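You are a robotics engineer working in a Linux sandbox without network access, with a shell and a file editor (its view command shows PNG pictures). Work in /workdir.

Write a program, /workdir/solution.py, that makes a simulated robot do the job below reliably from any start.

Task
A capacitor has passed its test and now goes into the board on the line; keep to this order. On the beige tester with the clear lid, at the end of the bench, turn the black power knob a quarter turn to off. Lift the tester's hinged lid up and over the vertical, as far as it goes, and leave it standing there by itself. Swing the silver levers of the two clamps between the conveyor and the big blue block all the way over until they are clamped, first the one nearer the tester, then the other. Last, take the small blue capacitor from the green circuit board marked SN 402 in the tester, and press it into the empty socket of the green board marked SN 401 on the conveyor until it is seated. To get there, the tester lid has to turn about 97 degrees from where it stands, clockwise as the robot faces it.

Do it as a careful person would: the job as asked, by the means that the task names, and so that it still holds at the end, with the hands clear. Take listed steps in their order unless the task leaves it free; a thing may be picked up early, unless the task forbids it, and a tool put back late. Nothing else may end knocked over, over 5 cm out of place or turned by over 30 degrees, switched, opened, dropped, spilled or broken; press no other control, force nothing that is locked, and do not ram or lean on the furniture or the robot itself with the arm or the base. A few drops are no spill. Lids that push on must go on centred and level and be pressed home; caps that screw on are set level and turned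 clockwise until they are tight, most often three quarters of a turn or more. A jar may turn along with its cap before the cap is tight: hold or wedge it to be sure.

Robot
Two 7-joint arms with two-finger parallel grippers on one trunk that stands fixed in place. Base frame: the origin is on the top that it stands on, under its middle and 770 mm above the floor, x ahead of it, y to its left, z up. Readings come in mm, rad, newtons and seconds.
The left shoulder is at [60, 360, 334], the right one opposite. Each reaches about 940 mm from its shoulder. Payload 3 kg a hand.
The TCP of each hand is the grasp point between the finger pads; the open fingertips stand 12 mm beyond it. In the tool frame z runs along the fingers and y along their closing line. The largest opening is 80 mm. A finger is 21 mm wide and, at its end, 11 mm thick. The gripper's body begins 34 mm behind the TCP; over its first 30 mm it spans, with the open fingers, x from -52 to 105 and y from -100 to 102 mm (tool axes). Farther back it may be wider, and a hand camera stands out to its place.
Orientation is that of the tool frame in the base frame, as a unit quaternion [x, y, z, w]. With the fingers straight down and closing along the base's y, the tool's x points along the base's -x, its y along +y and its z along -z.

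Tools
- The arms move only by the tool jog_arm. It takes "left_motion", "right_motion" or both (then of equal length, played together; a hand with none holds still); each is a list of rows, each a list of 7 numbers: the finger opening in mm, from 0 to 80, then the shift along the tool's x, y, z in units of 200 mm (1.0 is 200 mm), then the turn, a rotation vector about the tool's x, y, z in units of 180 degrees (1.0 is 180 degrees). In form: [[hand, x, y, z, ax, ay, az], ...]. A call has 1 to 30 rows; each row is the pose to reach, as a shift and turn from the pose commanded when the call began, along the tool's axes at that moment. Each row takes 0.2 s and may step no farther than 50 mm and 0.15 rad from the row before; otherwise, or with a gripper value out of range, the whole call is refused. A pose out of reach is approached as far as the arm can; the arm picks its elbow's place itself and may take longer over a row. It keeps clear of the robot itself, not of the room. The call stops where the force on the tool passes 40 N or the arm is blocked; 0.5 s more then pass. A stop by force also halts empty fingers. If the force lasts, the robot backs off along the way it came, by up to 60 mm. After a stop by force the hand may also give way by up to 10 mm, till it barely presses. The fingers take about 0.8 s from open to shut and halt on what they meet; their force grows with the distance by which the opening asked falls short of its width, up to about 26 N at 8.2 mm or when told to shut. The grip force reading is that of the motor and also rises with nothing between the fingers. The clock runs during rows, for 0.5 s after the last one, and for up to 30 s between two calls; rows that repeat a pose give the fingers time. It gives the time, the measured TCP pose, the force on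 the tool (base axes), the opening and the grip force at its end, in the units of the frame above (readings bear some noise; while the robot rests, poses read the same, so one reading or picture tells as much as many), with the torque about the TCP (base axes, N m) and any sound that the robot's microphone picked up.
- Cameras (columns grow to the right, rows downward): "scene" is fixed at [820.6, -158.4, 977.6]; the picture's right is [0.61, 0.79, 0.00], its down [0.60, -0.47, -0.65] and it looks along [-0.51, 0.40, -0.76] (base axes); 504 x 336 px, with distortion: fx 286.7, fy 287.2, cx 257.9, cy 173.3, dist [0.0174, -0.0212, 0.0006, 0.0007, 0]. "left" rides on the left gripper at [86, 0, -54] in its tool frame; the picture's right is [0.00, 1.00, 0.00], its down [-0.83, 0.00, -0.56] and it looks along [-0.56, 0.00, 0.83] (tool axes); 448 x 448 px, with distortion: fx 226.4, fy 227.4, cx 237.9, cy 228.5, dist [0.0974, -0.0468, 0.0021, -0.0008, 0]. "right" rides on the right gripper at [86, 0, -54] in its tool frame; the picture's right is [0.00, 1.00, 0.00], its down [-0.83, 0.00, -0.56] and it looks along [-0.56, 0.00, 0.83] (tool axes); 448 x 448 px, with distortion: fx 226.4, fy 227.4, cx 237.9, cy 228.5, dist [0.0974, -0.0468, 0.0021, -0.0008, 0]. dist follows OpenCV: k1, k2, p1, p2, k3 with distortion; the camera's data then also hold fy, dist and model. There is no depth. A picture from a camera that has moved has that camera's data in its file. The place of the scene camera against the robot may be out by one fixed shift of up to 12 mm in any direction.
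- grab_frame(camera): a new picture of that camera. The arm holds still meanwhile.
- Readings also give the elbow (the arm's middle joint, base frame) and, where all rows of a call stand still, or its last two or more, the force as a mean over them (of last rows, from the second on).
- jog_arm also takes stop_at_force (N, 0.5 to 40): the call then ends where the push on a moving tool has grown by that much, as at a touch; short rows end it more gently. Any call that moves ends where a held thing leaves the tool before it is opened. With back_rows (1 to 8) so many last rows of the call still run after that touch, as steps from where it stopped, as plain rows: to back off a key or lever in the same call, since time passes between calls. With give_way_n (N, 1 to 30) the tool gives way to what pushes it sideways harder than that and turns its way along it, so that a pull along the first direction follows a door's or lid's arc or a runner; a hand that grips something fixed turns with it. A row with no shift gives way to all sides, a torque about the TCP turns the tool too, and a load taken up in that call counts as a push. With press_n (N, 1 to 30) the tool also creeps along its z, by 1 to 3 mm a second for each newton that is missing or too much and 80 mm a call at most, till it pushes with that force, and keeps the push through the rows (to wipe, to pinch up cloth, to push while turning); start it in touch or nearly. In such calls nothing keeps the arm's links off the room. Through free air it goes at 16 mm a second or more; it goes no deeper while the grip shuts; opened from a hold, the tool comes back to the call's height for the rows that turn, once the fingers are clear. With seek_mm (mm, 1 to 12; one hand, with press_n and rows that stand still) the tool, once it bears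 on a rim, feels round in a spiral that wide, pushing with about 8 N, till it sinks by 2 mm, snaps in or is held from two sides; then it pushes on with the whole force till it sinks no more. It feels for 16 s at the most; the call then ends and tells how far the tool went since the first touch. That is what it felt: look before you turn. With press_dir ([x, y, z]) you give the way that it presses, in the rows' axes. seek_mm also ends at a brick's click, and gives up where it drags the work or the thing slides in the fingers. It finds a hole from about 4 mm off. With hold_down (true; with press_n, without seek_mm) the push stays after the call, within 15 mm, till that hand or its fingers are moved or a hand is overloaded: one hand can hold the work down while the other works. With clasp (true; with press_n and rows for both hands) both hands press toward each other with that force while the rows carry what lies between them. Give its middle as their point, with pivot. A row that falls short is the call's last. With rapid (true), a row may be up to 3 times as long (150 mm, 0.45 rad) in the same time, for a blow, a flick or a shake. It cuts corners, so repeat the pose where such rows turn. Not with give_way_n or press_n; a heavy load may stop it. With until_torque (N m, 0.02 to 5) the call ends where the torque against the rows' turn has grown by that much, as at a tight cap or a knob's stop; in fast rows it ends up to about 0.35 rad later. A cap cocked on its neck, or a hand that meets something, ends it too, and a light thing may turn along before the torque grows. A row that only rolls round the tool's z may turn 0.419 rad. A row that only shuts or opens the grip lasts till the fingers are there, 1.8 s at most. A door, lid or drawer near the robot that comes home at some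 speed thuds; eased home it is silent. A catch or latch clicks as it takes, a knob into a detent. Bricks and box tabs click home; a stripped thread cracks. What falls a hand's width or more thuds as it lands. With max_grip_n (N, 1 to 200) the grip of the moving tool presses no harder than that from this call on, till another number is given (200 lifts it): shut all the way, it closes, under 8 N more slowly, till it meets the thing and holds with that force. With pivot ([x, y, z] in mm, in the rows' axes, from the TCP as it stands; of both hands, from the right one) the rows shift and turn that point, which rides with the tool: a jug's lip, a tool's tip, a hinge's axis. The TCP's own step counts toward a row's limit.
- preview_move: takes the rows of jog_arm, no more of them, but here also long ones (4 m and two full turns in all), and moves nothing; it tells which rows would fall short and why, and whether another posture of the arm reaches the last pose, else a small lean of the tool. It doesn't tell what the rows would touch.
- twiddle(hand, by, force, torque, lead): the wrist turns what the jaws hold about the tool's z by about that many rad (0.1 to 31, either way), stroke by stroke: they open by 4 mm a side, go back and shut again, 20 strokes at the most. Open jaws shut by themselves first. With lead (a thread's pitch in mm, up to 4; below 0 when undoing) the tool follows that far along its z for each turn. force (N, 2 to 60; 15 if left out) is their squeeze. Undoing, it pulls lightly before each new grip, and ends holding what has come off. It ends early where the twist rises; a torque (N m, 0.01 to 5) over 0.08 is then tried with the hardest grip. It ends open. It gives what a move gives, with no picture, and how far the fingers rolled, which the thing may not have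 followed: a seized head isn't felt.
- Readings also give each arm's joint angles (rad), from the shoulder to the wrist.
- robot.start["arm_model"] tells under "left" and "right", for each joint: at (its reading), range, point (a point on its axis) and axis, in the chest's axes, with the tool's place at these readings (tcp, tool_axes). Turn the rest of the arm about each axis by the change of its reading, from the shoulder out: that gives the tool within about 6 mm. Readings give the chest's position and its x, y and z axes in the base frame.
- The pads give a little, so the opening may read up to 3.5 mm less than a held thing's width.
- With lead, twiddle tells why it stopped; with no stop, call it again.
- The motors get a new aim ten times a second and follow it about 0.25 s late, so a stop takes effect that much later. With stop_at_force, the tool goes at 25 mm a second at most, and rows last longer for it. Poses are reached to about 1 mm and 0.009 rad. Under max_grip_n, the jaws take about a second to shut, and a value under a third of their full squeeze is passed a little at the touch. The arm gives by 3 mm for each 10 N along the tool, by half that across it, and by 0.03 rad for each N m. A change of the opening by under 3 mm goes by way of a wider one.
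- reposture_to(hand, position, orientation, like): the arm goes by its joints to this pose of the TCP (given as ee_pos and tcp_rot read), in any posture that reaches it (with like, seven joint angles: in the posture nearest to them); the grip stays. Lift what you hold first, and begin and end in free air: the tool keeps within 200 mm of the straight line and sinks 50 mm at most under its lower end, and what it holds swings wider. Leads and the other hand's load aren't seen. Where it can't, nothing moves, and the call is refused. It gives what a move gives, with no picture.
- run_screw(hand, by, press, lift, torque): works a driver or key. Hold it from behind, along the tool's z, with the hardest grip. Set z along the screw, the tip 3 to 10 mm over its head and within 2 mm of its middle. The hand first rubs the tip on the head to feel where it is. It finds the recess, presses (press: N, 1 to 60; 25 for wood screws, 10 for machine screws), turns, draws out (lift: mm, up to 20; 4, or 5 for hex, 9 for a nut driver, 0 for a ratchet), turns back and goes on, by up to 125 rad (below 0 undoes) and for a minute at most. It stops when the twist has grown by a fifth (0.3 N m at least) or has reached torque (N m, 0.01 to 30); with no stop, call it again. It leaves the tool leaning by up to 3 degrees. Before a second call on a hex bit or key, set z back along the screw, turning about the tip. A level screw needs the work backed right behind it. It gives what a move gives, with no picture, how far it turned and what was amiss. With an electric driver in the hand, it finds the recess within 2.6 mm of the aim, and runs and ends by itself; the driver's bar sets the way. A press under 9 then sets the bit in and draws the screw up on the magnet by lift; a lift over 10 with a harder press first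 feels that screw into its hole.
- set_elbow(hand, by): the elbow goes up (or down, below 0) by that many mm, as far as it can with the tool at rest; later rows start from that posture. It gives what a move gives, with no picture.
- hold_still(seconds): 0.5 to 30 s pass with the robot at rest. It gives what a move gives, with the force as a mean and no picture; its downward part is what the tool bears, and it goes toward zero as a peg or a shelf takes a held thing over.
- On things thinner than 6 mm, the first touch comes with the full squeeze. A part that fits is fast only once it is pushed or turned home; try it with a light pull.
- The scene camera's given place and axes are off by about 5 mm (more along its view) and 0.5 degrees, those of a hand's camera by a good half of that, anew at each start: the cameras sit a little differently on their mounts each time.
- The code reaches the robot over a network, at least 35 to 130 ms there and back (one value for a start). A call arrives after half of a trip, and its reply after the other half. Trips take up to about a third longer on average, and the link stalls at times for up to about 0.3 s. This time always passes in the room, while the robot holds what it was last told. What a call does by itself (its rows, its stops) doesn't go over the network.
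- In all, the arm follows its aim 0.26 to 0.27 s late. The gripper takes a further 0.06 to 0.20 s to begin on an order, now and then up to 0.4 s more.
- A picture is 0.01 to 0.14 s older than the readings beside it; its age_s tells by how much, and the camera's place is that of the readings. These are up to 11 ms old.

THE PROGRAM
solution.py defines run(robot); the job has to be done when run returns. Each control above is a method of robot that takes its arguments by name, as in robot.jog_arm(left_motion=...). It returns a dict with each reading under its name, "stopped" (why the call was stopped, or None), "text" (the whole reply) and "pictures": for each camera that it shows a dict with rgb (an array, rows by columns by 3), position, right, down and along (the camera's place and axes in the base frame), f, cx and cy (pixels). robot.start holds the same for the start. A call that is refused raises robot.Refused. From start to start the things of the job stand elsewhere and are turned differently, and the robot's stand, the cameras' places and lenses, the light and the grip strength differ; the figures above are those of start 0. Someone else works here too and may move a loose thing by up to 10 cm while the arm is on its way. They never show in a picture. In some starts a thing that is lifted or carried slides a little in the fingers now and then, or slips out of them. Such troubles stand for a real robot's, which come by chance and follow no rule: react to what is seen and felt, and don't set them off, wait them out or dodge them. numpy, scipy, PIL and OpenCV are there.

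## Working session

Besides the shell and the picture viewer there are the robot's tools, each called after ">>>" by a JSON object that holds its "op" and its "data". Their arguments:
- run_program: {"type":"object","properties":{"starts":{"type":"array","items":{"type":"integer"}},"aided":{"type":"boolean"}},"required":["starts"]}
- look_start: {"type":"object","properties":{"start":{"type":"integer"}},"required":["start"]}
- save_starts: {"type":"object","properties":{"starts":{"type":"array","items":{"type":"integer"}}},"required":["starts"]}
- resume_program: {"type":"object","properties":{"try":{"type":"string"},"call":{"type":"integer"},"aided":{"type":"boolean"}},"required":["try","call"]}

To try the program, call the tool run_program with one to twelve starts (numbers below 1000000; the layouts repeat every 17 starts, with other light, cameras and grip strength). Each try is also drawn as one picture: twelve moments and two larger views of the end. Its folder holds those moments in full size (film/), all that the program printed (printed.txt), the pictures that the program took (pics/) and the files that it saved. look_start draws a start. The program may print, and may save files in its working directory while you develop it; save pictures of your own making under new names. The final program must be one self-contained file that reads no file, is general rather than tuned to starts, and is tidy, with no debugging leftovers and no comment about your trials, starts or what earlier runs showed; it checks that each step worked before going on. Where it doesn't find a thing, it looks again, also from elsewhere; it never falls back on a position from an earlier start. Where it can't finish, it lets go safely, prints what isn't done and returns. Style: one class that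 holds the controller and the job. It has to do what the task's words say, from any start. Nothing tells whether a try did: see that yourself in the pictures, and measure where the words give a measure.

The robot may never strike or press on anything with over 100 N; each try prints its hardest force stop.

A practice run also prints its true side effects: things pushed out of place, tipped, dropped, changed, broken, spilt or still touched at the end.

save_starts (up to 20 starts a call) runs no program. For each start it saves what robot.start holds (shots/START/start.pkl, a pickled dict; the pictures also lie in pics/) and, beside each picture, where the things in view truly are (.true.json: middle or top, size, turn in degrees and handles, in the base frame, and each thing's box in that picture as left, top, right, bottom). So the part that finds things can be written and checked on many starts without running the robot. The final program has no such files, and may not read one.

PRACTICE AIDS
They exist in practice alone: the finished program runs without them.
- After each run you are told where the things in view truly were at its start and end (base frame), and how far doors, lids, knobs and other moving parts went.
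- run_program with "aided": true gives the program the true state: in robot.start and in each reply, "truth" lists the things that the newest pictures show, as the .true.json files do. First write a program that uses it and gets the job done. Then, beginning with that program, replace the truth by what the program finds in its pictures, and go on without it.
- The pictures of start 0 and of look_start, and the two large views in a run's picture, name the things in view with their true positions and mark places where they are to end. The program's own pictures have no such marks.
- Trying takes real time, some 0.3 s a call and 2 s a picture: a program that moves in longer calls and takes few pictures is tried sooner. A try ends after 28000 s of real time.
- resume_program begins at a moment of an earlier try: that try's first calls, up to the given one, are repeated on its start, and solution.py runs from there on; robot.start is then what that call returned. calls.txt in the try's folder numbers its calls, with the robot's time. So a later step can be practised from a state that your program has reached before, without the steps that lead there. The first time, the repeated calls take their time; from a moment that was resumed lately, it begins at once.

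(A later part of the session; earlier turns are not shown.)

```bash
cd /workdir; ls; ls dev runs | head -100; cat build.py
```

```text
ba.py
build.py
crop.py
dev
lg.sh
log.txt
mont.py
pics
runs
sheet.py
shot00.pkl
shot01.pkl
shots
sm.sh
solution.py
start0
t.py
tbl.py
v
dev:
base.py
calib.pkl
cam.py
e1.py
e2.py
e3.py
e4.py
e5.py
e6.py
e7.py
e8.py
e9.py
off.py
p_debug.py
p_find.py
p_job.py
p_models.py
p_motion.py
p_shapes.py
p_vision.py
vtest.py

runs:
002_start0
003_start0
004_start0
005_start0
006_start0
007_start0
008_start0
008_start5
008_start8
009_start0
009_start8
010_start0
011_start0
012_start0
013_start0
014_start18
014_start19
014_start20
014_start22
014_start28
014_start33
015_start21
015_start22
015_start23
015_start24
015_start25
015_start26
015_start27
015_start29
015_start30
015_start31
016_start1
import sys,re
parts=['shapes','models','motion','vision','find','job']
s=''.join(open(f'/workdir/dev/p_{p}.py').read() for p in parts)
if 'final' in sys.argv:
    s=''.join(l for l in s.splitlines(True) if not l.rstrip().endswith('#D'))
else:
    s+=open('/workdir/dev/p_debug.py').read()
    for a in sys.argv[1:]: s+='\n'+open(a).read()
open('/workdir/solution.py','w').write(s)
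compile(s,'solution.py','exec'); print(len(s.splitlines()),'lines')
```

```bash
cd /workdir; cat dev/p_shapes.py dev/p_models.py dev/p_motion.py
```

```text
"""Switch the tester off, open its lid, close both clamps and move the capacitor to the line's board.

The left arm does the job; the right one makes room. Things are found by laying edge models of them
over the hand camera's pictures. Lengths are in mm, angles in degrees, forces in N. A pose is
[x, y, z, yaw, pitch, roll] in the base frame; a hand with all angles 0 points down and closes along y.
"""
import itertools

import cv2
import numpy as np
from scipy.optimize import least_squares
from scipy.spatial.transform import Rotation

X, Y, Z = np.eye(3)
NONE = np.zeros(3)
GREY, GREEN, BLUE = 0, 1, 2


def turn(axis, degrees):
    return Rotation.from_rotvec(np.radians(degrees) * np.asarray(axis, float)).as_matrix()


def axes(pose):
    return Rotation.from_euler("ZYX", pose[3:], degrees=True).as_matrix()


def tool_axes(pose):
    return axes(pose) @ turn(Y, 180)


def pose_of(position, rotation):
    return np.r_[position, Rotation.from_matrix(rotation).as_euler("ZYX", degrees=True)]


def place(pose, points):
    return np.asarray(points, float) @ axes(pose).T + pose[:3]


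def chain(pose, local):
    """The pose of something that has the pose local in the frame of pose."""
    return pose_of(place(pose, local[:3]), axes(pose) @ axes(local))


def inverse(pose):
    return pose_of(-pose[:3] @ axes(pose), axes(pose).T)


def raised(pose, height):
    return pose + np.r_[height * Z, NONE]


def lattice(*ticks):
    return np.array(list(itertools.product(*ticks)), float)


def wrap(degrees, period=360.0):
    return (degrees + period / 2) % period - period / 2


# A shape has one row for each sample on an edge: its point, the edge's direction, the side on which
# the channel is higher, a face that must be turned to the camera, one that must be turned away,
# the channel, the signed radius where the edge is the outline of something round, and the least
# contrast that counts as that edge.
FAINT = 0.035


def edge(a, b, bright, channel=GREY, seen=NONE, hidden=NONE, radius=0.0, step=3.0):
    a, b = np.array(a, float), np.array(b, float)
    length = np.linalg.norm(b - a)
    count = max(2, int(length / step))
    return np.array([[*(a + (b - a) * t), *((b - a) / length), *bright, *seen, *hidden, channel, radius, FAINT]
                     for t in (np.arange(count) + 0.5) / count])


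def patch(x0, x1, y0, y1, z, sign, channel=GREY, foot=None, step=3.0):
    """A rectangle that is brighter (sign 1) or darker (-1) than its ground; with foot, a low block."""
    rows = []
    for a, b, out in (((x0, y0 + 1), (x0, y1 - 1), -X), ((x1, y0 + 1), (x1, y1 - 1), X),
                      ((x0 + 1, y0), (x1 - 1, y0), -Y), ((x0 + 1, y1), (x1 - 1, y1), Y)):
        rows.append(edge((*a, z), (*b, z), -sign * out, channel, hidden=NONE if foot is None else out, step=step))
        if foot is not None:
            rows.append(edge((*a, foot), (*b, foot), -sign * out, channel, seen=out, step=step))
    return np.vstack(rows)


def disc(x, y, radius, z, foot, sign, channel=GREY):
    """A low drum that is brighter (sign 1) or darker (-1) than its ground."""
    rows = []
    for angle in range(0, 360, 20):
        out, along = turn(Z, angle).T[:2]
        rim = np.array([x, y, 0]) + radius * out
        rows.append([*(rim + z * Z), *along, *(-sign * out), *NONE, *out, channel, 0, FAINT])
        rows.append([*(rim + foot * Z), *along, *(-sign * out), *out, *NONE, channel, 0, FAINT])
    return np.array(rows)


def rod(a, b, radius, sign, step=3.0):
    return np.vstack([edge(a, b, (sign, 0, 0), radius=r, step=step) for r in (radius, -radius)])


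def rounded_box(size, radius, channel):
    """The outline, from any side, of a box about the origin that is high in this channel."""
    half, faces = np.array(size) / 2 - radius, [X, Y, Z, -X, -Y, -Z]
    rows = []
    for seen in faces:
        for hidden in faces:
            if seen @ hidden == 0:
                middle, reach = (seen + hidden) * half, np.cross(seen, hidden) * (half - 0.5)
                rows.append(edge(middle - reach, middle + reach, X, channel, seen, hidden, radius, step=1.5))
    return np.vstack(rows)


def stark(shape, contrast):
    return np.c_[shape[:, :17], np.full(len(shape), contrast)]


def turned(shape, rotation):
    return np.c_[(shape[:, :15].reshape(-1, 3) @ rotation.T).reshape(-1, 15), shape[:, 15:]]


# The tester, about the foot of its knob; x runs toward the hinge.
TESTER_HEIGHT = 60.0
TESTER = np.vstack([
    patch(95, 215, -190, 10, 3.5, -1, foot=0.5, step=6), patch(98.3, 108, -130.4, -50, 3.9, 1, step=6),
    disc(0, 0, 14.8, 4.9, 1.5, -1), disc(2.9, -185.2, 10.2, 8, 6.5, 1, GREEN),
    edge((-36.2, -8, 0), (-36.2, 29, 0), X), edge((-35, 30, 0), (29, 30, 0), -Y),
    edge((-22.7, -203, 0), (-22.7, -175, 0), -X), edge((-13.3, -203, 0), (-13.3, -175, 0), X),
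    edge((-22, -203.8, 0), (-14, -203.8, 0), -Y), edge((-45, -210, -3.5), (-45, 30, -3.5), X, hidden=-X, step=8),
    edge((-38, -219.6, -2.5), (60, -219.6, -2.5), Y, hidden=-Y, step=8),
    edge((-38, 39, -3.5), (60, 39, -3.5), -Y, hidden=Y, step=8)])
PANEL = np.array([30.0, -90, 0])
POINTER = patch(6, 18, -1.15, 1.15, 22, 1, step=1)     # as it lies at OFF
KNOB_GRIP = np.array([0.0, 0, 21])

# The lid's handle, about the hinge, with the lid shut.
HINGE = np.array([242.0, -90, 10])
HANDLE = stark(np.vstack([rod((-137, -35, 68), (-137, 35, 68), 4.9, -1),
                          *(rod((-137, y, 42), (-137, y, 56), 4.9, -1, step=2) for y in (-50, 50))]), 0.08)
HANDLE_GRIP = np.array([-137.0, -10, 68])
LID_OPEN = 100.0

# The plates of the two clamps, about the foot of one lever; a lever about its foot, as it lies when clamped.
CLAMPS_OVER_BOARD = 40.0
LEVER_FEET = np.array([[0.0, 0, 0], [0, -127.1, -1]])
CLAMPS = stark(np.vstack([
    rows for (_, y, z), length in zip(LEVER_FEET, (57.4, 60.2)) for rows in (
        edge((32.5, y - 5, z), (32.5, y + 56, z), -X), edge((16, y - 6.8, z), (31, y - 6.8, z), Y, step=1.5),
        edge((-3, y + length, z), (31, y + length, z), -Y, step=2))]), 0.15)
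LEVER = stark(rod((8, 0, 9.3), (24, 0, 17.3), 3.2, 1, step=1.5), 0.06)
LEVER_GRIP = np.array([19.0, 0, 19])

# A circuit board, about the middle of its socket's floor.
BOARD = np.vstack([
    patch(-34.5, -21.1, -73, -28.3, 0, 1), patch(-41, 41, -79, 79, 0, 1, GREEN, step=6),
    *(patch(*chip, 2, -1, foot=0) for chip in (
        (-8.3, 0.45, -63, -41), (11.85, 20.5, -63, -41), (22.8, 29.55, -9, 9.1), (-25.35, -18.55, 42.15, 58.2),
        (-5.8, 14, 42.2, 62.2)))])

# The capacitor, about its middle: its outline, the same with the borders of the label on its top,
# and the part of the outline that shows over a socket's rim.
CAPACITOR_LENGTH = 50.0
OUTLINE = rounded_box((19, CAPACITOR_LENGTH, 22), 1.5, BLUE)
LABELLED = np.vstack([OUTLINE, *(edge((8 * s, -20, 11), (8 * s, 20, 11), -s * X, seen=s * X, step=1.5)
                                 for s in (-1, 1))])
OVER_RIM = OUTLINE[OUTLINE[:, 2] > -5]
CAPACITOR_GRIP = 10.5
SEATED = np.array([0.0, 0, 11, 0, 0, 0])

# The robot.
SHOULDERS = {"left": np.array([60.0, 360, 0]), "right": np.array([60.0, -360, 0])}
CAMERA = np.array([86.0, 0, -54])
MOUNT_LEEWAY = np.array([4, 4, 4, 0.3, 0.3, 0.3])
FINGER_WIDTH = 21.0
FINGERTIP = 12.0
CRUISE_HEIGHT = 330.0
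CRUISE_RADIUS = 350.0


class Job:
    """The controller of the arms and the job that they do."""

    def __init__(self, robot):
        self.robot = robot
        self.readings = dict(robot.start)
        self.aims = {side: self.hand(side) for side in SHOULDERS}
        self.opening = 80.0
        self.clicked = False
        self.mount = np.zeros(6)
        self.tester = self.board = None
        self.views = {}
        self.first = {side: self.develop(robot.start["pictures"][side], side) for side in SHOULDERS}

    # ------------------------------------------------------------------ motion

    @property
    def aim(self):
        """The pose that the left hand was last told; it stands within about a millimetre of it."""
        return self.aims["left"]

    def hand(self, side="left"):
        rotation = Rotation.from_quat(self.readings[side + "_tcp_rot"]).as_matrix()
        return pose_of(self.readings[side + "_ee_pos"], rotation @ turn(Y, 180))

    def gap(self):
        return self.readings["left_finger_gap"]

    def force(self):
        return np.array(self.readings["left_force"])

    def twist(self):
        return self.readings["left_torque"][2]

    def jog(self, poses, side="left", **options):
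        """One call of the arm through these poses. Gives why it was stopped, or None."""
        start = self.aims[side]
        back = tool_axes(start).T
        rows = [[self.opening if side == "left" else 80.0, *(back @ (pose[:3] - start[:3]) / 200).tolist(),
                 *(Rotation.from_matrix(back @ tool_axes(pose)).as_rotvec() / np.pi).tolist()] for pose in poses]
        reply = self.robot.jog_arm(**{side + "_motion": rows}, **options)
        self.readings.update(reply)
        self.clicked |= "click" in (reply.get("heard") or "")
        miss, way = self.hand(side) - poses[-1], np.linalg.norm(poses[-1][:3] - start[:3])
        loaded = np.linalg.norm(reply[side + "_force"]) > 2.5 or np.linalg.norm(reply[side + "_torque"]) > 0.12
        if reply["stopped"] or "press_n" in options or (np.linalg.norm(miss[:3]) > 5 and not loaded):
            trust = 1.0
        else:
            trust = 0.0 if loaded or way < 1.5 else min(0.25 + way / 600, 0.7)
        self.aims[side] = poses[-1] + trust * miss
        self.jogged(poses, side, options)  #D
        return reply["stopped"]

    def follow(self, poses, step=40.0, side="left", **options):
        """Moves the hand through these poses, however far apart. Gives why it was stopped, or None."""
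        poses = list(poses)
        while poses:
            route = [self.aims[side]]
            for pose in poses:
                change = pose - route[-1]
                count = np.ceil(max(np.linalg.norm(change[:3]) / step, abs(change[3:]).sum() / 7.5, 1))
                route.extend(np.linspace(route[-1], pose, int(count) + 1)[1:])
            route, poses = route[:23], route[23:]
            easing = [0.2 * route[-2] + 0.8 * route[-1], route[-1], route[-1]]
            stopped = self.jog(route[1:-1] + easing, side, **options)
            if stopped:
                return stopped
        return None

    def travel(self, goal, height=0.0):
        """Goes up, across and down to a pose; a long way leads round the shoulder, drawn in and high."""
        start, shoulder = self.aim, SHOULDERS["left"]
        route = [start, goal]
        height = max(start[2], goal[2], height)
        if np.linalg.norm(goal[:2] - start[:2]) > 280:
            height = max(height, CRUISE_HEIGHT)
            first, last = (np.degrees(np.arctan2(pose[1] - shoulder[1], pose[0] - shoulder[0])) for pose in route)
            if abs(last - first) > 40:
                route[1:1] = [shoulder + turn(Z, bearing) @ X * CRUISE_RADIUS
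                              for bearing in np.linspace(first, last, int(abs(last - first) / 6) + 2)[1:-1]]
        poses = [np.r_[point[:2], height, angles]
                 for point, angles in zip(route, np.linspace(start[3:], goal[3:], len(route)))]
        if self.follow(poses + [goal]) and "force" in self.readings["stopped"]:
            raise RuntimeError("something is in the arm's way")

    def fingers(self, opening):
        """Opens or shuts the fingers where the hand is. Gives the gap that they come to."""
        self.opening = float(opening)
        self.jog([self.aim])
        return self.gap()

    def take_hold(self, pose, opening, width, approach=35.0):
        """Comes down along the fingers on a thing of this width and grips it. Tells whether it is held."""
        self.opening = float(opening)
        self.travel(chain(pose, np.r_[approach * Z, NONE]))
        self.follow([chain(pose, np.r_[18 * Z, NONE])], step=10, stop_at_force=8)
        if np.linalg.norm(self.aim[:3] - pose[:3]) < 22 and not self.follow([pose], step=10, stop_at_force=8):
            if abs(self.fingers(0) - width + 1) < 3.5:
                return True
        self.let_go(opening)
        return False

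    def let_go(self, opening, distance=60.0):
        """Opens the fingers and draws them off along their length."""
        self.fingers(opening)
        self.follow([chain(self.aim, np.r_[distance * Z, NONE])], step=20)

    def turn_home(self, arc, angle, beyond):
        """Turns what is held along an arc (a pose for each angle) to 0, and on till it clicks and meets its stop."""
        stopped, past_click = self.follow([arc(a) for a in [*np.arange(angle, -6, 4)[1:], -3, 0]]), 0
        for extra in np.arange(2, beyond, 2):
            if stopped or past_click == 3 or np.linalg.norm(self.force()) > 20 or abs(self.twist()) > 0.75:
                return
            past_click += self.clicked
            stopped = self.jog([arc(extra)] * 2)
```

```bash
cd /workdir; cat dev/p_vision.py dev/p_find.py
```

```text
    # ------------------------------------------------------------------ pictures

    def look(self, target=None, yaw=0.0, distance=200.0, pitch=0.0, roll=0.0, aside=0.0):
        """A picture from the left hand: from where it is, or of a target from this far away.

        The target shows above the fingers; with aside, that much (a tangent) off the middle.
        """
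        if target is not None:
            pose = np.r_[NONE, wrap(yaw), pitch, roll]
            sight = np.array([-0.28, aside, 0.96])
            pose[:3] = target[:3] - tool_axes(pose) @ (CAMERA + distance * sight / np.linalg.norm(sight))
            self.travel(pose)
        return self.develop(self.robot.grab_frame(camera="left")["pictures"]["left"])

    def develop(self, picture, side="left"):
        """A picture with its colour channels and the pose of the hand that took it."""
        self.keep(picture, side)  #D
        rgb = picture["rgb"].astype(np.float32)
        pale = (rgb.min(2) > 0.7 * rgb.max(2)) & (rgb.max(2) > 70) & (rgb.max(2) < 245)
        if pale.any():
            rgb *= rgb[pale].mean() / rgb[pale].mean(0)
        r, g, b = cv2.split(rgb)
        grey = (r + g + b) / 3
        return dict(picture, side=side, hand=self.hand(side), gap=self.readings[side + "_finger_gap"], colour=rgb,
                    channels=np.dstack([grey, 2 * (g - r), b - (r + g) / 2]),
                    frame=np.array([picture["right"], picture["down"], picture["along"]], float))

    def camera(self, view, mount=None):
        """The camera's place and axes, corrected for how it sits on its mount."""
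        if mount is None:
            mount = self.mount * (view["side"] == "left")
        tilt = Rotation.from_rotvec(np.radians(mount[3:])).as_matrix()
        return view["position"] + mount[:3] @ view["frame"], tilt @ view["frame"]

    def project(self, view, points, mount=None):
        position, frame = self.camera(view, mount)
        local = (points - position) @ frame.T
        depth = np.maximum(local[..., 2], 1e-3)
        x, y = np.clip(local[..., 0] / depth, -1.5, 1.5), np.clip(local[..., 1] / depth, -1.5, 1.5)
        k1, k2, p1, p2, k3 = view["dist"]
        r = x * x + y * y
        radial = 1 + np.minimum(r, 2.2) * np.polyval([k3, k2, k1], np.minimum(r, 2.2))
        return np.stack([view["f"] * (x * radial + 2 * p1 * x * y + p2 * (r + 2 * x * x)) + view["cx"],
                         view["fy"] * (y * radial + p1 * (r + 2 * y * y) + 2 * p2 * x * y) + view["cy"]], -1)

    def on_level(self, view, pixels, z):
        """Where the rays through these pixels meet the level z."""
        position, frame = self.camera(view)
        lens = np.array([[view["f"], 0, view["cx"]], [0, view["fy"], view["cy"]], [0, 0, 1]])
        flat = cv2.undistortPoints(np.asarray(pixels, float).reshape(-1, 1, 2), lens, np.array(view["dist"], float))
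        rays = np.c_[flat.reshape(-1, 2), np.ones(len(flat))] @ frame
        return position + rays * (z - position[2]) / np.minimum(rays[:, 2:], -0.05)

    def in_sight(self, view, points, pixels, margin):
        """Which points lie in the picture and not behind the hand's own fingers."""
        height, width = view["channels"].shape[:2]
        sight = ((pixels > margin) & (pixels < np.array([width, height]) - 1 - margin)).all(-1)
        origin, rotation = view["hand"][:3], tool_axes(view["hand"])
        eye = (self.camera(view)[0] - origin) @ rotation
        ray = (points - origin) @ rotation - eye
        for face in (FINGER_WIDTH / 2, -FINGER_WIDTH / 2):
            share = (face - eye[0]) / np.minimum(ray[..., 0], -1e-6)
            y, z = eye[1] + share * ray[..., 1], eye[2] + share * ray[..., 2]
            sight &= (share > 1) | (z > FINGERTIP + 1.5) | ((abs(y) < view["gap"] / 2 - 2) & (z > -25))
        return sight

    def match(self, view, shape, pose, reach):
        """Looks across each visible edge sample for its edge, up to reach pixels either way.

        Gives the samples' points in the thing's frame, their normals and the places found in the
        picture, and whether an edge was found there.
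        """
        rotation = axes(pose)
        sight = (self.camera(view)[0] - pose[:3]) @ rotation - shape[:, :3]
        sight /= np.linalg.norm(sight, axis=1, keepdims=True)
        points, along, bright = shape[:, :3].copy(), shape[:, 3:6], shape[:, 6:9].copy()
        rods = shape[:, 16] != 0
        across = np.cross(along[rods], sight[rods]) * shape[rods, 16:17]
        across /= np.linalg.norm(across, axis=1, keepdims=True)
        points[rods] += across * abs(shape[rods, 16:17])
        bright[rods] = -across * bright[rods, :1]
        world = place(pose, points)
        pixels = self.project(view, world)
        tangent = self.project(view, world + along @ rotation.T * 0.5) - pixels
        tangent /= np.linalg.norm(tangent, axis=1, keepdims=True) + 1e-9
        normal = tangent[:, ::-1] * [1, -1]
        normal *= np.sign((normal * (self.project(view, world + bright @ rotation.T * 0.5) - pixels)).sum(1))[:, None]
        use = (((shape[:, 9:12] * sight).sum(1) >= 0) & ((shape[:, 12:15] * sight).sum(1) <= 0)
               & self.in_sight(view, world, pixels, 4))
        points, pixels, normal, tangent = points[use], pixels[use], normal[use], tangent[use]
        if not use.any():
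            return points, normal, pixels, np.zeros(0, bool)
        offsets = np.arange(-reach - 1.5, reach + 1.6, 0.5)
        samples = 0
        for shift in (-1, 0, 1):
            grid = (pixels + shift * tangent)[:, None] + offsets[:, None] * normal[:, None]
            samples += cv2.remap(view["channels"], grid.astype(np.float32), None, cv2.INTER_CUBIC,
                                 borderMode=cv2.BORDER_REPLICATE) / 3
        index = np.arange(len(points))
        profile = samples[index, :, shape[use, 15].astype(int)]
        slope = (profile[:, 4:] + profile[:, 3:-1] - profile[:, 1:-3] - profile[:, :-4]) / 3
        offsets = offsets[2:-2]
        peaks = (slope[:, 1:-1] >= slope[:, :-2]) & (slope[:, 1:-1] > slope[:, 2:])
        rating = np.where(peaks, slope[:, 1:-1], 0) * np.exp(-0.7 * (offsets[1:-1] / reach) ** 2)
        best = rating.argmax(1) + 1
        before, top, after = (slope[index, best + k] for k in (-1, 0, 1))
        found = (rating.max(1) > 0) & (top > shape[use, 17] * (samples[index, best + 2, GREY] + 30))
        fine = np.clip((before - after) / np.minimum(2 * (before + after - 2 * top), -1e-6), -0.5, 0.5)
        return points, normal, pixels + (offsets[best] + 0.5 * fine)[:, None] * normal, found

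    def agreement(self, views, shape, pose, within=1.0, least=0.2):
        """The share of the shape's visible edge samples, or of that least part of all, that is borne out."""
        hits = total = 0
        for view in views:
            points, normal, pixels, found = self.match(view, shape, pose, within + 1)
            miss = ((self.project(view, place(pose, points)) - pixels) * normal).sum(1)
            hits, total = hits + (found & (abs(miss) < within)).sum(), total + len(found)
        return hits / max(total, least * len(shape) * len(views))

    def fit(self, things, reaches=(8, 5, 3, 2, 2), calibrate=False):
        """Refines the poses of things, each (views, shape, pose, leeway of the pose's six numbers).

        With calibrate, the camera's seat on its mount is refined along with them.
        """
        guesses = [np.array(pose, float) for _, _, pose, _ in things]
        leeway = np.concatenate([thing[3] for thing in things] + [MOUNT_LEEWAY * calibrate])
        prior = np.concatenate(guesses + [np.zeros(6)])
        state = np.concatenate(guesses + [self.mount])
        free = leeway > 0

        def residuals(values):
            state[free] = values
            misses = [((self.project(view, place(state[6 * k:6 * k + 6], points), state[-6:]) - pixels)
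                       * normal).sum(1) for k, view, points, normal, pixels in matches]
            return np.concatenate(misses + [0.5 * (state - prior)[free] / leeway[free]])

        for reach in reaches:
            matches = []
            for k, (views, shape, _, _) in enumerate(things):
                for view in views:
                    points, normal, pixels, found = self.match(view, shape, state[6 * k:6 * k + 6], reach)
                    matches.append((k, view, points[found], normal[found], pixels[found]))
            state[free] = least_squares(residuals, state[free], loss="cauchy", f_scale=0.2 * reach, max_nfev=8).x
            self.mount = state[-6:].copy()
        return [state[6 * k:6 * k + 6].copy() for k in range(len(things))]

    def sweep(self, view, shape, z, centre, span, yaws, scale, count=1):
        """Tries a flat shape at all places within span of centre on the level z, at these yaws.

        Gives the best poses, no two of them at the same place.
        """
        extent = int(np.linalg.norm(shape[:, :2], axis=1).max() / scale) + 2
        cells = (np.arange(2 * (int(span / scale) + extent) + 1) - int(span / scale) - extent) * scale
        grid = np.stack(np.meshgrid(centre[0] + cells, centre[1] + cells, [z], indexing="ij"), -1)[:, :, 0]
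        pixels = self.project(view, grid)
        level = cv2.remap(cv2.GaussianBlur(view["channels"][..., GREY], (0, 0), 0.8), pixels.astype(np.float32),
                          None, cv2.INTER_LINEAR, borderMode=cv2.BORDER_REPLICATE)
        field = np.dstack(np.gradient(cv2.GaussianBlur(np.log(np.maximum(level, 0) + 30), (0, 0), 1.0)))
        field *= self.in_sight(view, grid, pixels, 2)[..., None] / (np.linalg.norm(field, axis=2, keepdims=True) + shape[0, 17])
        shape = shape[(shape[:, 15] == GREY) & (shape[:, 16] == 0) & ~shape[:, 9:12].any(1)]
        ratings = []
        for yaw in yaws:
            rows = turned(shape, turn(Z, yaw))
            stencil = np.zeros((2 * extent + 1, 2 * extent + 1, 2), np.float32)
            np.add.at(stencil, tuple(np.rint(rows[:, :2] / scale).astype(int).T + extent), rows[:, 6:8] / len(rows))
            ratings.append(cv2.matchTemplate(field.astype(np.float32), stencil, cv2.TM_CCORR))
        rating, which, results = np.max(ratings, 0), np.argmax(ratings, 0), []
        for _ in range(count):
            i, j = np.unravel_index(rating.argmax(), rating.shape)
            results.append(np.array([*grid[i + extent, j + extent], yaws[which[i, j]], 0, 0]))
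            rating[max(i - 5, 0):i + 6, max(j - 5, 0):j + 6] = -1
        return results

    def best_fit(self, views, shape, guesses, leeway):
        """Fits a shape from each of these guesses. Gives the best agreement and its pose."""
        poses = [self.fit([(views, shape, guess, leeway)], reaches=(6, 4, 3, 2))[0] for guess in guesses]
        return max(((self.agreement(views, shape, pose), pose) for pose in poses),
                   key=lambda rated: rated[0], default=(0.0, None))

    def swing(self, views, shape, pose, index, angles):
        """How far a part stands turned from a pose by its angle of this index; None if it isn't seen."""
        about = np.eye(6)[index]
        rough = max(angles, key=lambda angle: self.agreement(views, shape, pose + angle * about, 2.0, 1.0))
        fine, = self.fit([(views, shape, pose + rough * about, 10 * about)], reaches=(3, 2))
        self.note("swing", rough, fine[index] - pose[index], self.agreement(views, shape, fine, 1.5, 0.8))  #D
        return fine[index] - pose[index] if self.agreement(views, shape, fine, 1.5, 0.8) > 0.6 else None

    def blots(self, view, channel, z):
        """The green or blue blots of a picture, laid on the level z, as (pose, width, length) of rectangles."""
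        r, g, b = cv2.split(cv2.GaussianBlur(view["colour"], (0, 0), 0.7))
        mask = (g > 1.15 * r + 6) & (g > b) & (b > r) if channel == GREEN else b > 1.25 * np.maximum(r, g) + 6
        mask = cv2.morphologyEx(mask.astype(np.uint8), cv2.MORPH_CLOSE, np.ones((5, 5)))
        found = []
        for outline in cv2.findContours(mask, cv2.RETR_EXTERNAL, cv2.CHAIN_APPROX_SIMPLE)[0]:
            if cv2.contourArea(outline) > 40:
                flat = self.on_level(view, cv2.convexHull(outline), z)[:, :2]
                middle, (a, b), angle = cv2.minAreaRect(flat.astype(np.float32))
                found.append((np.array([*middle, z, wrap(angle + 90 * (a > b), 180), 0, 0]), min(a, b), max(a, b)))
        return found

    # ------------------------------------------------------------------ finding things

    def lookouts(self, bearings):
        """Pictures from high up, at these bearings from the left shoulder."""
        for bearing in bearings:
            self.travel(np.r_[SHOULDERS["left"] + turn(Z, bearing) @ X * CRUISE_RADIUS + 450 * Z, NONE])
            yield self.look()

    def spot_tester(self, view):
        middle = self.on_level(view, [view["cx"], 0.7 * view["cy"]], TESTER_HEIGHT)[0]
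        guesses = self.sweep(view, TESTER, TESTER_HEIGHT, middle, 300, np.arange(-180, 180, 4), 3, count=8)
        agreement, pose = self.best_fit([view], TESTER, guesses, [20, 20, 8, 10, 0, 0])
        self.note("tester", agreement, pose)  #D
        return pose if agreement > 0.65 else None

    def find_tester(self):
        """Finds the tester and, from the different views of it, how the camera sits on the hand."""
        for view in itertools.chain([self.first["left"]], self.lookouts([90, 110, 65, 40, 130, 10, -20])):
            pose = self.spot_tester(view)
            if pose is None:
                continue
            panel, yaw = place(pose, PANEL), pose[3]
            views = [view, self.look(panel, yaw + 30, 280, aside=0.25),
                     self.look(panel, yaw, 240, pitch=-15, roll=12), self.look(panel, yaw - 45, 240, pitch=12),
                     self.look(pose, yaw - 90, 190)]
            self.tester, = self.fit([(views, TESTER, pose, [20, 20, 20, 5, 0, 0])], (10, 6, 4, 3, 2, 2), True)
            self.views["tester"] = views
            self.note("TESTER", self.tester, self.mount, self.agreement(views, TESTER, self.tester))  #D
            if self.agreement(views, TESTER, self.tester) > 0.6:
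                return
            self.mount = np.zeros(6)
        raise RuntimeError("the tester wasn't found")

    def spot_board(self, view):
        """The line's board in one picture: it is tried at different heights round the green that is off the tester."""
        guesses = []
        for z in range(120, 201, 20):
            green = [(length, pose) for pose, _, length in self.blots(view, GREEN, z)
                     if np.linalg.norm(pose[:2] - place(self.tester, PANEL)[:2]) > 300]
            if green:
                middle = max(green, key=lambda blot: blot[0])[1]
                guesses += self.sweep(view, BOARD, z, middle, 70, np.arange(-180, 180, 4), 2)
        agreement, pose = self.best_fit([view], BOARD, guesses, [20, 20, 20, 10, 0, 0])
        self.note("board", agreement, pose)  #D
        return pose if agreement > 0.65 else None

    def find_board(self):
        """Finds the board on the conveyor, and refines the camera's seat on these views as well."""
        for view in itertools.chain([self.first["right"]], self.lookouts([-20, -45, 5, 30])):
            pose = self.spot_board(view)
            if pose is None:
                continue
            yaw = wrap(pose[3], 180)
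            views = [self.look(pose, yaw, 300, aside=0.25)]
            pose = self.spot_board(views[0])
            if pose is None:
                continue
            views += [self.look(pose, yaw + 40, 190, aside=-0.3), self.look(pose, yaw, 190, pitch=15),
                      self.look(pose, yaw - 40, 190, pitch=-12, roll=12, aside=0.3), self.look(pose, yaw - 80, 170)]
            _, self.board = self.fit([(self.views["tester"], TESTER, self.tester, [20, 20, 20, 5, 0, 0]),
                                      (views, BOARD, pose, [20, 20, 20, 5, 1, 1])], (5, 3, 2, 2), True)
            self.views["board"] = views
            self.note("BOARD", self.board, self.mount, self.agreement(views, BOARD, self.board))  #D
            if self.agreement(views, BOARD, self.board) > 0.65:
                return
        raise RuntimeError("the board on the conveyor wasn't found")

    def spot_clamps(self, view):
        z = self.board[2] + CLAMPS_OVER_BOARD
        guesses = self.sweep(view, CLAMPS, z, self.board, 220, np.arange(-180, 180, 3), 2.5, count=4)
        agreement, pose = self.best_fit([view], CLAMPS, guesses, [10, 10, 3, 5, 0, 0])
        self.note("clamps", agreement, pose)  #D
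        return pose if agreement > 0.7 else None

    def find_levers(self):
        """The poses of the feet of the two clamps' levers, the one nearer the tester first."""
        more = (self.look(self.board + np.r_[ahead, 0, 0, NONE], wrap(self.board[3], 180) + swivel, 320)
                for ahead, swivel in ((60, 0), (60, -40), (60, 40), (-60, 0)))
        for view in itertools.chain(self.views["board"][:1], more):
            pose = self.spot_clamps(view)
            if pose is None:
                continue
            middle = place(pose, LEVER_FEET.mean(0) + [15, 20, 0])
            views = [view, self.look(middle, pose[3] - 58, 190), self.look(middle, pose[3], 170)]
            pose, = self.fit([(views, CLAMPS, pose, [10, 10, 10, 5, 0, 0])], (4, 3, 2, 2))
            self.views["clamps"] = views[1:]
            self.note("CLAMPS", pose, self.agreement(views, CLAMPS, pose))  #D
            if self.agreement(views, CLAMPS, pose) > 0.65:
                feet = [chain(pose, np.r_[foot, NONE]) for foot in LEVER_FEET]
                return sorted(feet, key=lambda foot: np.linalg.norm(foot[:2] - self.tester[:2]))
        raise RuntimeError("the clamps weren't found")

    def spot_capacitor(self, view, near):
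        """The blue blots of about the capacitor's size, on the level of a place, the nearest to it first."""
        poses = [pose for pose, width, length in self.blots(view, BLUE, near[2])
                 if 12 < width < 60 and 25 < length < 100]
        return sorted(poses, key=lambda pose: np.linalg.norm(pose[:2] - near[:2]))

    def sight_capacitor(self, near, distance):
        """Takes two views of a place from this far away. Gives them and where the blot lies, or None."""
        views, normal, moment = [], np.zeros((3, 3)), np.zeros(3)
        for swivel, aside in ((-25, 0.3), (0, -0.15)):
            views.append(self.look(near, near[3] + swivel, distance, aside=aside))
            blots = self.spot_capacitor(views[-1], near)
            if not blots:
                return views, None
            near, eye = blots[0], self.camera(views[-1])[0]
            ray = (near[:3] - eye) / np.linalg.norm(near[:3] - eye)
            normal += np.eye(3) - np.outer(ray, ray)
            moment += eye - ray * (ray @ eye)
        return views, np.r_[np.linalg.solve(normal, moment), near[3:]]

    def measure_capacitor(self, near):
        """The pose of the capacitor, as if it stood upright, from close views of a place; None if it isn't there."""
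        views, rough = self.sight_capacitor(near, 170)
        if rough is None:
            return None
        agreement, pose = self.best_fit(views, OVER_RIM, [raised(rough, -2), raised(rough, -8)], [10, 10, 10, 10, 0, 3])
        self.note("CAPACITOR", agreement, pose, rough)  #D
        return pose if agreement > 0.55 else None

    def find_capacitor(self, near, known):
        """Finds the capacitor near a place whose height is known or not, else anywhere on the bench."""
        self.opening = 80.0
        pose = self.measure_capacitor(near) if known else None
        if pose is not None:
            return pose
        near = np.r_[near[:2], TESTER_HEIGHT, NONE]
        above = (self.look(near, swivel, 420) for swivel in (0, -60))
        for view in itertools.chain(above, self.lookouts([-30, 0, 30, 60, 90, 120])):
            for blot in self.spot_capacitor(view, near)[:2]:
                _, rough = self.sight_capacitor(blot, 340)
                self.note("rough", blot, rough)  #D
                if rough is not None and -10 < rough[2] < 250:
                    pose = self.measure_capacitor(rough)
                    if pose is not None:
                        return pose
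        raise RuntimeError("the capacitor wasn't found")

    def printed(self, view, capacitor, normal):
        """Whether the capacitor's face with this normal bears the white print."""
        across, along = np.meshgrid(np.linspace(-4, 4, 9), np.linspace(-18, 18, 73), indexing="ij")
        grid = 10.5 * normal + across[..., None] * np.cross(normal, Y) + along[..., None] * Y
        pixels = self.project(view, place(capacitor, grid)).astype(np.float32)
        red = cv2.remap(view["colour"][..., 0], pixels, None, cv2.INTER_LINEAR)
        self.note("print", abs(red[:, 4:] - red[:, :-4]).mean() / (red.mean() + 20))  #D
        return abs(red[:, 4:] - red[:, :-4]).mean() > 0.08 * (red.mean() + 20)

    def in_hand(self, view, held):
        """How the capacitor sits in the hand, where it may have slid from held; None if it isn't made out."""
        slides = [[x, 0, z, 0, pitch, 0] for x in (-6, 0, 6) for z in (-6, 0, 4) for pitch in (-20, 0, 20)]
        for guesses in ([held], held + slides):
            agreement, pose = self.best_fit([dict(view, gap=80.0)], LABELLED,
                                            [chain(view["hand"], guess) for guess in guesses], [8, 8, 8, 5, 20, 5])
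            self.note("held", agreement, chain(inverse(view["hand"]), pose))  #D
            if agreement > 0.7:
                return chain(inverse(view["hand"]), pose)
        return None
```

```bash
cd /workdir; cat dev/p_job.py dev/p_debug.py; cat dev/off.py; cat lg.sh sm.sh
```

```text
    # ------------------------------------------------------------------ the steps

    def turn_over(self, views, shape, pivot, grip, width, swing):
        """Turns a knob or lever, which swings this far about the upright, till it is home. Tells whether it is."""
        def arc(a):
            return chain(pivot, np.r_[turn(Z, a) @ grip, a, 0, 0])

        turns, self.clicked = 0, False
        for attempt in range(5):
            angle = self.swing(views, shape, pivot, 3, np.arange(-swing - 9, 12, 3))
            if angle is not None and abs(angle) < (8 if turns > 1 else 5 * self.clicked):
                return True
            if angle is not None and attempt < 4 and self.take_hold(arc(angle), 3 * width, width):
                self.turn_home(arc, angle, swing / 4)
                self.let_go(3 * width, 45)
                turns += 1
            self.opening = 80.0
            views = [self.look(pivot, pivot[3] - 20 * attempt, 165)]
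        return False

    def switch_off(self):
        self.find_tester()
        if not self.turn_over(self.views["tester"][-1:], POINTER, self.tester, KNOB_GRIP, 10, 90):
            raise RuntimeError("the knob doesn't stand at OFF")

    def lid_grip(self, angle):
        """The hand's pose on the handle with the lid at this angle; it leans less than the lid does."""
        position = HINGE + turn(Y, angle) @ HANDLE_GRIP
        return chain(self.tester, pose_of(position, turn(Y, 0.45 * angle) @ turn(Z, 90)))

    def lift_lid(self, angle):
        """Swings the lid, held at this angle, on till it meets its stop."""
        if self.follow([self.lid_grip(a) for a in [*np.arange(angle, LID_OPEN - 5, 3)[1:], max(angle, LID_OPEN - 3)]]):
            return
        for _ in range(3):
            x, _, z = place(inverse(self.tester), self.hand()[:3]) - HINGE
            angle = np.degrees(np.arctan2(HANDLE_GRIP[2], HANDLE_GRIP[0]) - np.arctan2(z, x))
            self.note("lid by hand", angle)  #D
            if angle > LID_OPEN - 0.7:
                return
            self.follow([self.lid_grip(a) for a in np.arange(angle + 1, LID_OPEN + 4)], stop_at_force=10)

    def open_lid(self):
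        hinge = chain(self.tester, np.r_[HINGE, NONE])
        views = self.views["tester"][:4]
        for attempt in range(5):
            angle = self.swing(views, HANDLE, hinge, 4, np.arange(-2, 104, 0.5))
            if angle is not None and angle > LID_OPEN - 2:
                return
            if angle is not None and attempt < 4:
                self.travel(chain(self.lid_grip(angle), np.r_[60 * Z, NONE]), CRUISE_HEIGHT * (attempt > 0))
                if self.take_hold(self.lid_grip(angle), 30, 10):
                    self.lift_lid(angle)
                    self.let_go(26)
                views = [self.look()]
            else:
                if attempt % 2:
                    self.travel(chain(self.lid_grip(LID_OPEN), np.r_[90 * Z, NONE]), CRUISE_HEIGHT)
                    views = [self.look()]
                else:
                    views = [self.look(place(hinge, [-110, 0, 80]), hinge[3] + 90, 320)]
        raise RuntimeError("the lid doesn't stand open")

    def close_clamps(self):
        self.opening = 80.0
        self.find_board()
        for foot in self.find_levers():
            if not self.turn_over(self.views["clamps"], LEVER, foot, LEVER_GRIP, 6.5, 58):
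                raise RuntimeError("a clamp's lever isn't all the way over")

    def holding(self):
        return self.gap() > CAPACITOR_LENGTH - 6

    def roll_over(self, capacitor, first, last):
        """Takes the capacitor with the hand leaning one way, and lets it tip onto its next face the other way."""
        def leaning(pitch, lift):
            return chain(raised(np.r_[capacitor[:4], pitch, 0], lift), np.r_[CAPACITOR_GRIP * Z, NONE])

        if self.take_hold(leaning(first, 3.5), 70, CAPACITOR_LENGTH):
            self.follow([leaning(first, 20), leaning(last, 20)], step=10)
            self.follow([leaning(last, 8)], step=4, stop_at_force=4)
            self.let_go(66)

    def pick_up(self, capacitor):
        """Lifts the capacitor if it lies there with its print up, else rolls it over. Tells whether it is held."""
        capacitor = np.r_[capacitor[:3], wrap(capacitor[3], 180), 0, 0]
        self.opening = 70.0
        self.travel(raised(capacitor, CAPACITOR_GRIP + 35))
        view = self.look()
        self.note("still there", self.agreement([view], OVER_RIM, capacitor, 4.0))  #D
        if self.agreement([view], OVER_RIM, capacitor, 4.0) < 0.4:
            return False
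        if not self.printed(view, capacitor, Z):
            self.roll_over(capacitor, *((-20, 40) if self.printed(view, capacitor, -X) else (40, -20)))
            return False
        if not self.take_hold(raised(capacitor, CAPACITOR_GRIP), 70, CAPACITOR_LENGTH):
            return False
        self.follow([raised(self.aim, 12)], step=4)
        return True

    def insert(self):
        """Carries the capacitor to the socket, lines it up by eye and sets it in. Tells whether it went in."""
        def over(height):
            return chain(raised(chain(self.board, SEATED), height), inverse(held))

        held = np.r_[-CAPACITOR_GRIP * Z, NONE]
        for height in (40, 12, 12, 12, 12, 12, 12, 12):
            if self.holding():
                self.travel(over(height))
            if not self.holding():
                return False
            view = self.look()
            now = self.in_hand(view, held)
            if now is None:
                continue
            slid, held = np.linalg.norm(now[:3] - held[:3]), now
            agreement, board = self.best_fit([view], BOARD, [self.board], [5, 5, 0, 2, 0, 0])
            self.note("board", agreement, board)  #D
            if agreement > 0.5:
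                self.board = board
            if height > 20 or slid > 1.5:
                continue
            self.follow([over(9)])
            self.follow([over(-3)], step=3, stop_at_force=7)
            self.note("depth", self.hand()[2] - over(0)[2])  #D
            if self.hand()[2] < over(3)[2]:
                return True
            self.follow([raised(self.aim, 6)])
        return False

    def press_home(self):
        """Presses on the capacitor's top with the shut fingertips."""
        top = chain(self.board, SEATED + np.r_[(11 + FINGERTIP) * Z, NONE])
        top[3:] = wrap(top[3], 180), 0, 0
        self.travel(raised(top, 15))
        self.fingers(0)
        if self.follow([raised(top, -3)], step=4, stop_at_force=5):
            self.follow([raised(self.aim, -6)], step=2)
            self.note("top", self.hand()[2] - top[2])  #D
        self.follow([raised(self.aim, 8), raised(self.aim, 30)], step=8)

    def move_capacitor(self):
        near, known = chain(self.tester, np.r_[PANEL + 13 * Z, NONE]), True
        for attempt in range(9):
            near, known = self.find_capacitor(near, known), True
            offset = chain(inverse(chain(self.board, SEATED)), near)
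            self.note("offset", offset)  #D
            if np.linalg.norm(offset[:2]) < 3.5 and offset[2] < 1.4 and abs(offset[5]) < 3.5:
                return
            if attempt < 8 and self.pick_up(near):
                inserted = self.insert()
                near, known = raised(self.hand(), -CAPACITOR_GRIP), self.holding()
                self.let_go(66, 30)
                if inserted:
                    self.press_home()
        raise RuntimeError("the capacitor isn't seated")

    def run(self):
        steps = [("switching the tester off", self.switch_off), ("opening the lid", self.open_lid),
                 ("closing the clamps", self.close_clamps), ("seating the capacitor", self.move_capacitor)]
        done = 0
        try:
            self.follow([np.r_[SHOULDERS["right"] + [340, 0, max(self.hand("right")[2], 420)], NONE]], side="right")
            for _, step in steps:
                self.note("==", _)  #D
                step()
                done += 1
            print("The job is done.")
        except (RuntimeError, self.robot.Refused) as trouble:
            print(f"Stopped, because {trouble}. Not done:", ", ".join(name for name, _ in steps[done:]))
        self.let_go(80)


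def run(robot):
    Job(robot).run()

import pickle, time
np.set_printoptions(precision=2, suppress=True, linewidth=200)
def _keep(self, picture, side):
    if getattr(self, 'offline', False): return
    self.n = getattr(self, 'n', 0) + 1
    d = dict(picture); d['cam'] = side
    for h in ('left', 'right'): d[h + '_p'] = np.array(self.readings[h + '_ee_pos']); d[h + '_q'] = np.array(self.readings[h + '_tcp_rot']); d[h + '_gap'] = self.readings[h + '_finger_gap']
    d['mount'] = self.mount.copy()
    pickle.dump(d, open(f'shot{self.n - 1:02d}.pkl', 'wb'))
    self.note('shot', self.n - 1)
def _note(self, *a):
    line = ' '.join(str(round(float(x), 2)) if isinstance(x, (float, np.floating)) else str(x) for x in a)
    if getattr(self, 'offline', False): print(line)
    else: open('log.txt', 'a').write(line + '\n')
def _jogged(self, poses, side, options):
    r = self.readings; self.calls = getattr(self, 'calls', 0) + 1
    self.note(f"  t={r['t']:.1f}", side[0], len(poses), self.hand(side).round(1), 'e', (self.hand(side) - poses[-1]).round(1), 'F', r[side + '_force'], 'T', r[side + '_torque'], 'g', r[side + '_finger_gap'], r[side + '_grip_force'], options or '', (r['stopped'] or '')[:400], r.pop('heard', '') or '', r['text'][-420:] if 'seek_mm' in options else '')
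Job.keep, Job.note, Job.jogged = _keep, _note, _jogged
import sys,pickle,json,glob; sys.path.insert(0,'/workdir/dev')
exec(open('/workdir/solution.py').read())
from cam import ld,pad
class R: pass
def job(start=None):
    r=R(); r.start=pickle.load(open(f'/workdir/shots/{start or 0}/start.pkl','rb')); j=Job(r); j.offline=True; return j
def lv(j,d,i):
    p=ld(d,i); h=p['cam']
    j.readings.update({h+'_ee_pos':p[h+'_p'],h+'_tcp_rot':p[h+'_q'],h+'_finger_gap':p[h+'_gap']})
    if 'mount' in p: j.mount=p['mount']
    return j.develop(p,h)
def draw(v,view,items,k=3,box=None,reach=2):
    im=cv2.resize(view['rgb'][:,:,::-1],None,fx=k,fy=k,interpolation=cv2.INTER_CUBIC); allp=[]
    for shape,pose in items:
        pts,n,px,f=v.match(view,shape,pose,reach); q=v.project(view,place(pose,pts)); allp.append(q)
        for a,b,ok,nn in zip(q,px,f,n):
            good=ok and abs((a-b)@nn)<1
            cv2.circle(im,tuple(np.rint((a+.5)*k-.5).astype(int)),1,(0,255,255) if good else (0,0,255),-1)
    if box is None: return im
    c=np.vstack(allp).mean(0); x,y=np.clip(c-box/2,0,448-box).astype(int); return im[y*k:(y+box)*k,x*k:(x+box)*k]
def truth(s,name):
    return [t for c in ('scene','left','right') for t in json.load(open(f'/workdir/shots/{s}/pics/000_{c}.true.json'))['things'] if name in t['name']][0]
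#!/bin/bash
# lg.sh RUN [from-pattern] [width]
d=$(ls -d runs/$1* | head -1)
sed -n "/${2:-.}/,\$p" $d/log.txt | sed 's/  */ /g; s/\[ /[/g; s/ \]/]/g; s/, /,/g; s/-0\. /0 /g; s/\. / /g; s/\.\]/]/g; s/stop_at_force/saf/' | cut -c1-${3:-230}
#!/bin/bash
# sm.sh RUN : one-line summaries of the capacitor step
for d in runs/$1*; do echo "--- $d $(cat $d/printed.txt)"; sed -n '/== seating/,$p' $d/log.txt | grep -E "^(held|depth|offset|rough|top|print|still)|leaves|left the|slip" | sed 's/  */ /g; s/\[ /[/g; s/^offset \[-[45][0-9][0-9].*/pick/' | cut -c1-${2:-60} | tr '\n' ';'; echo; done
```

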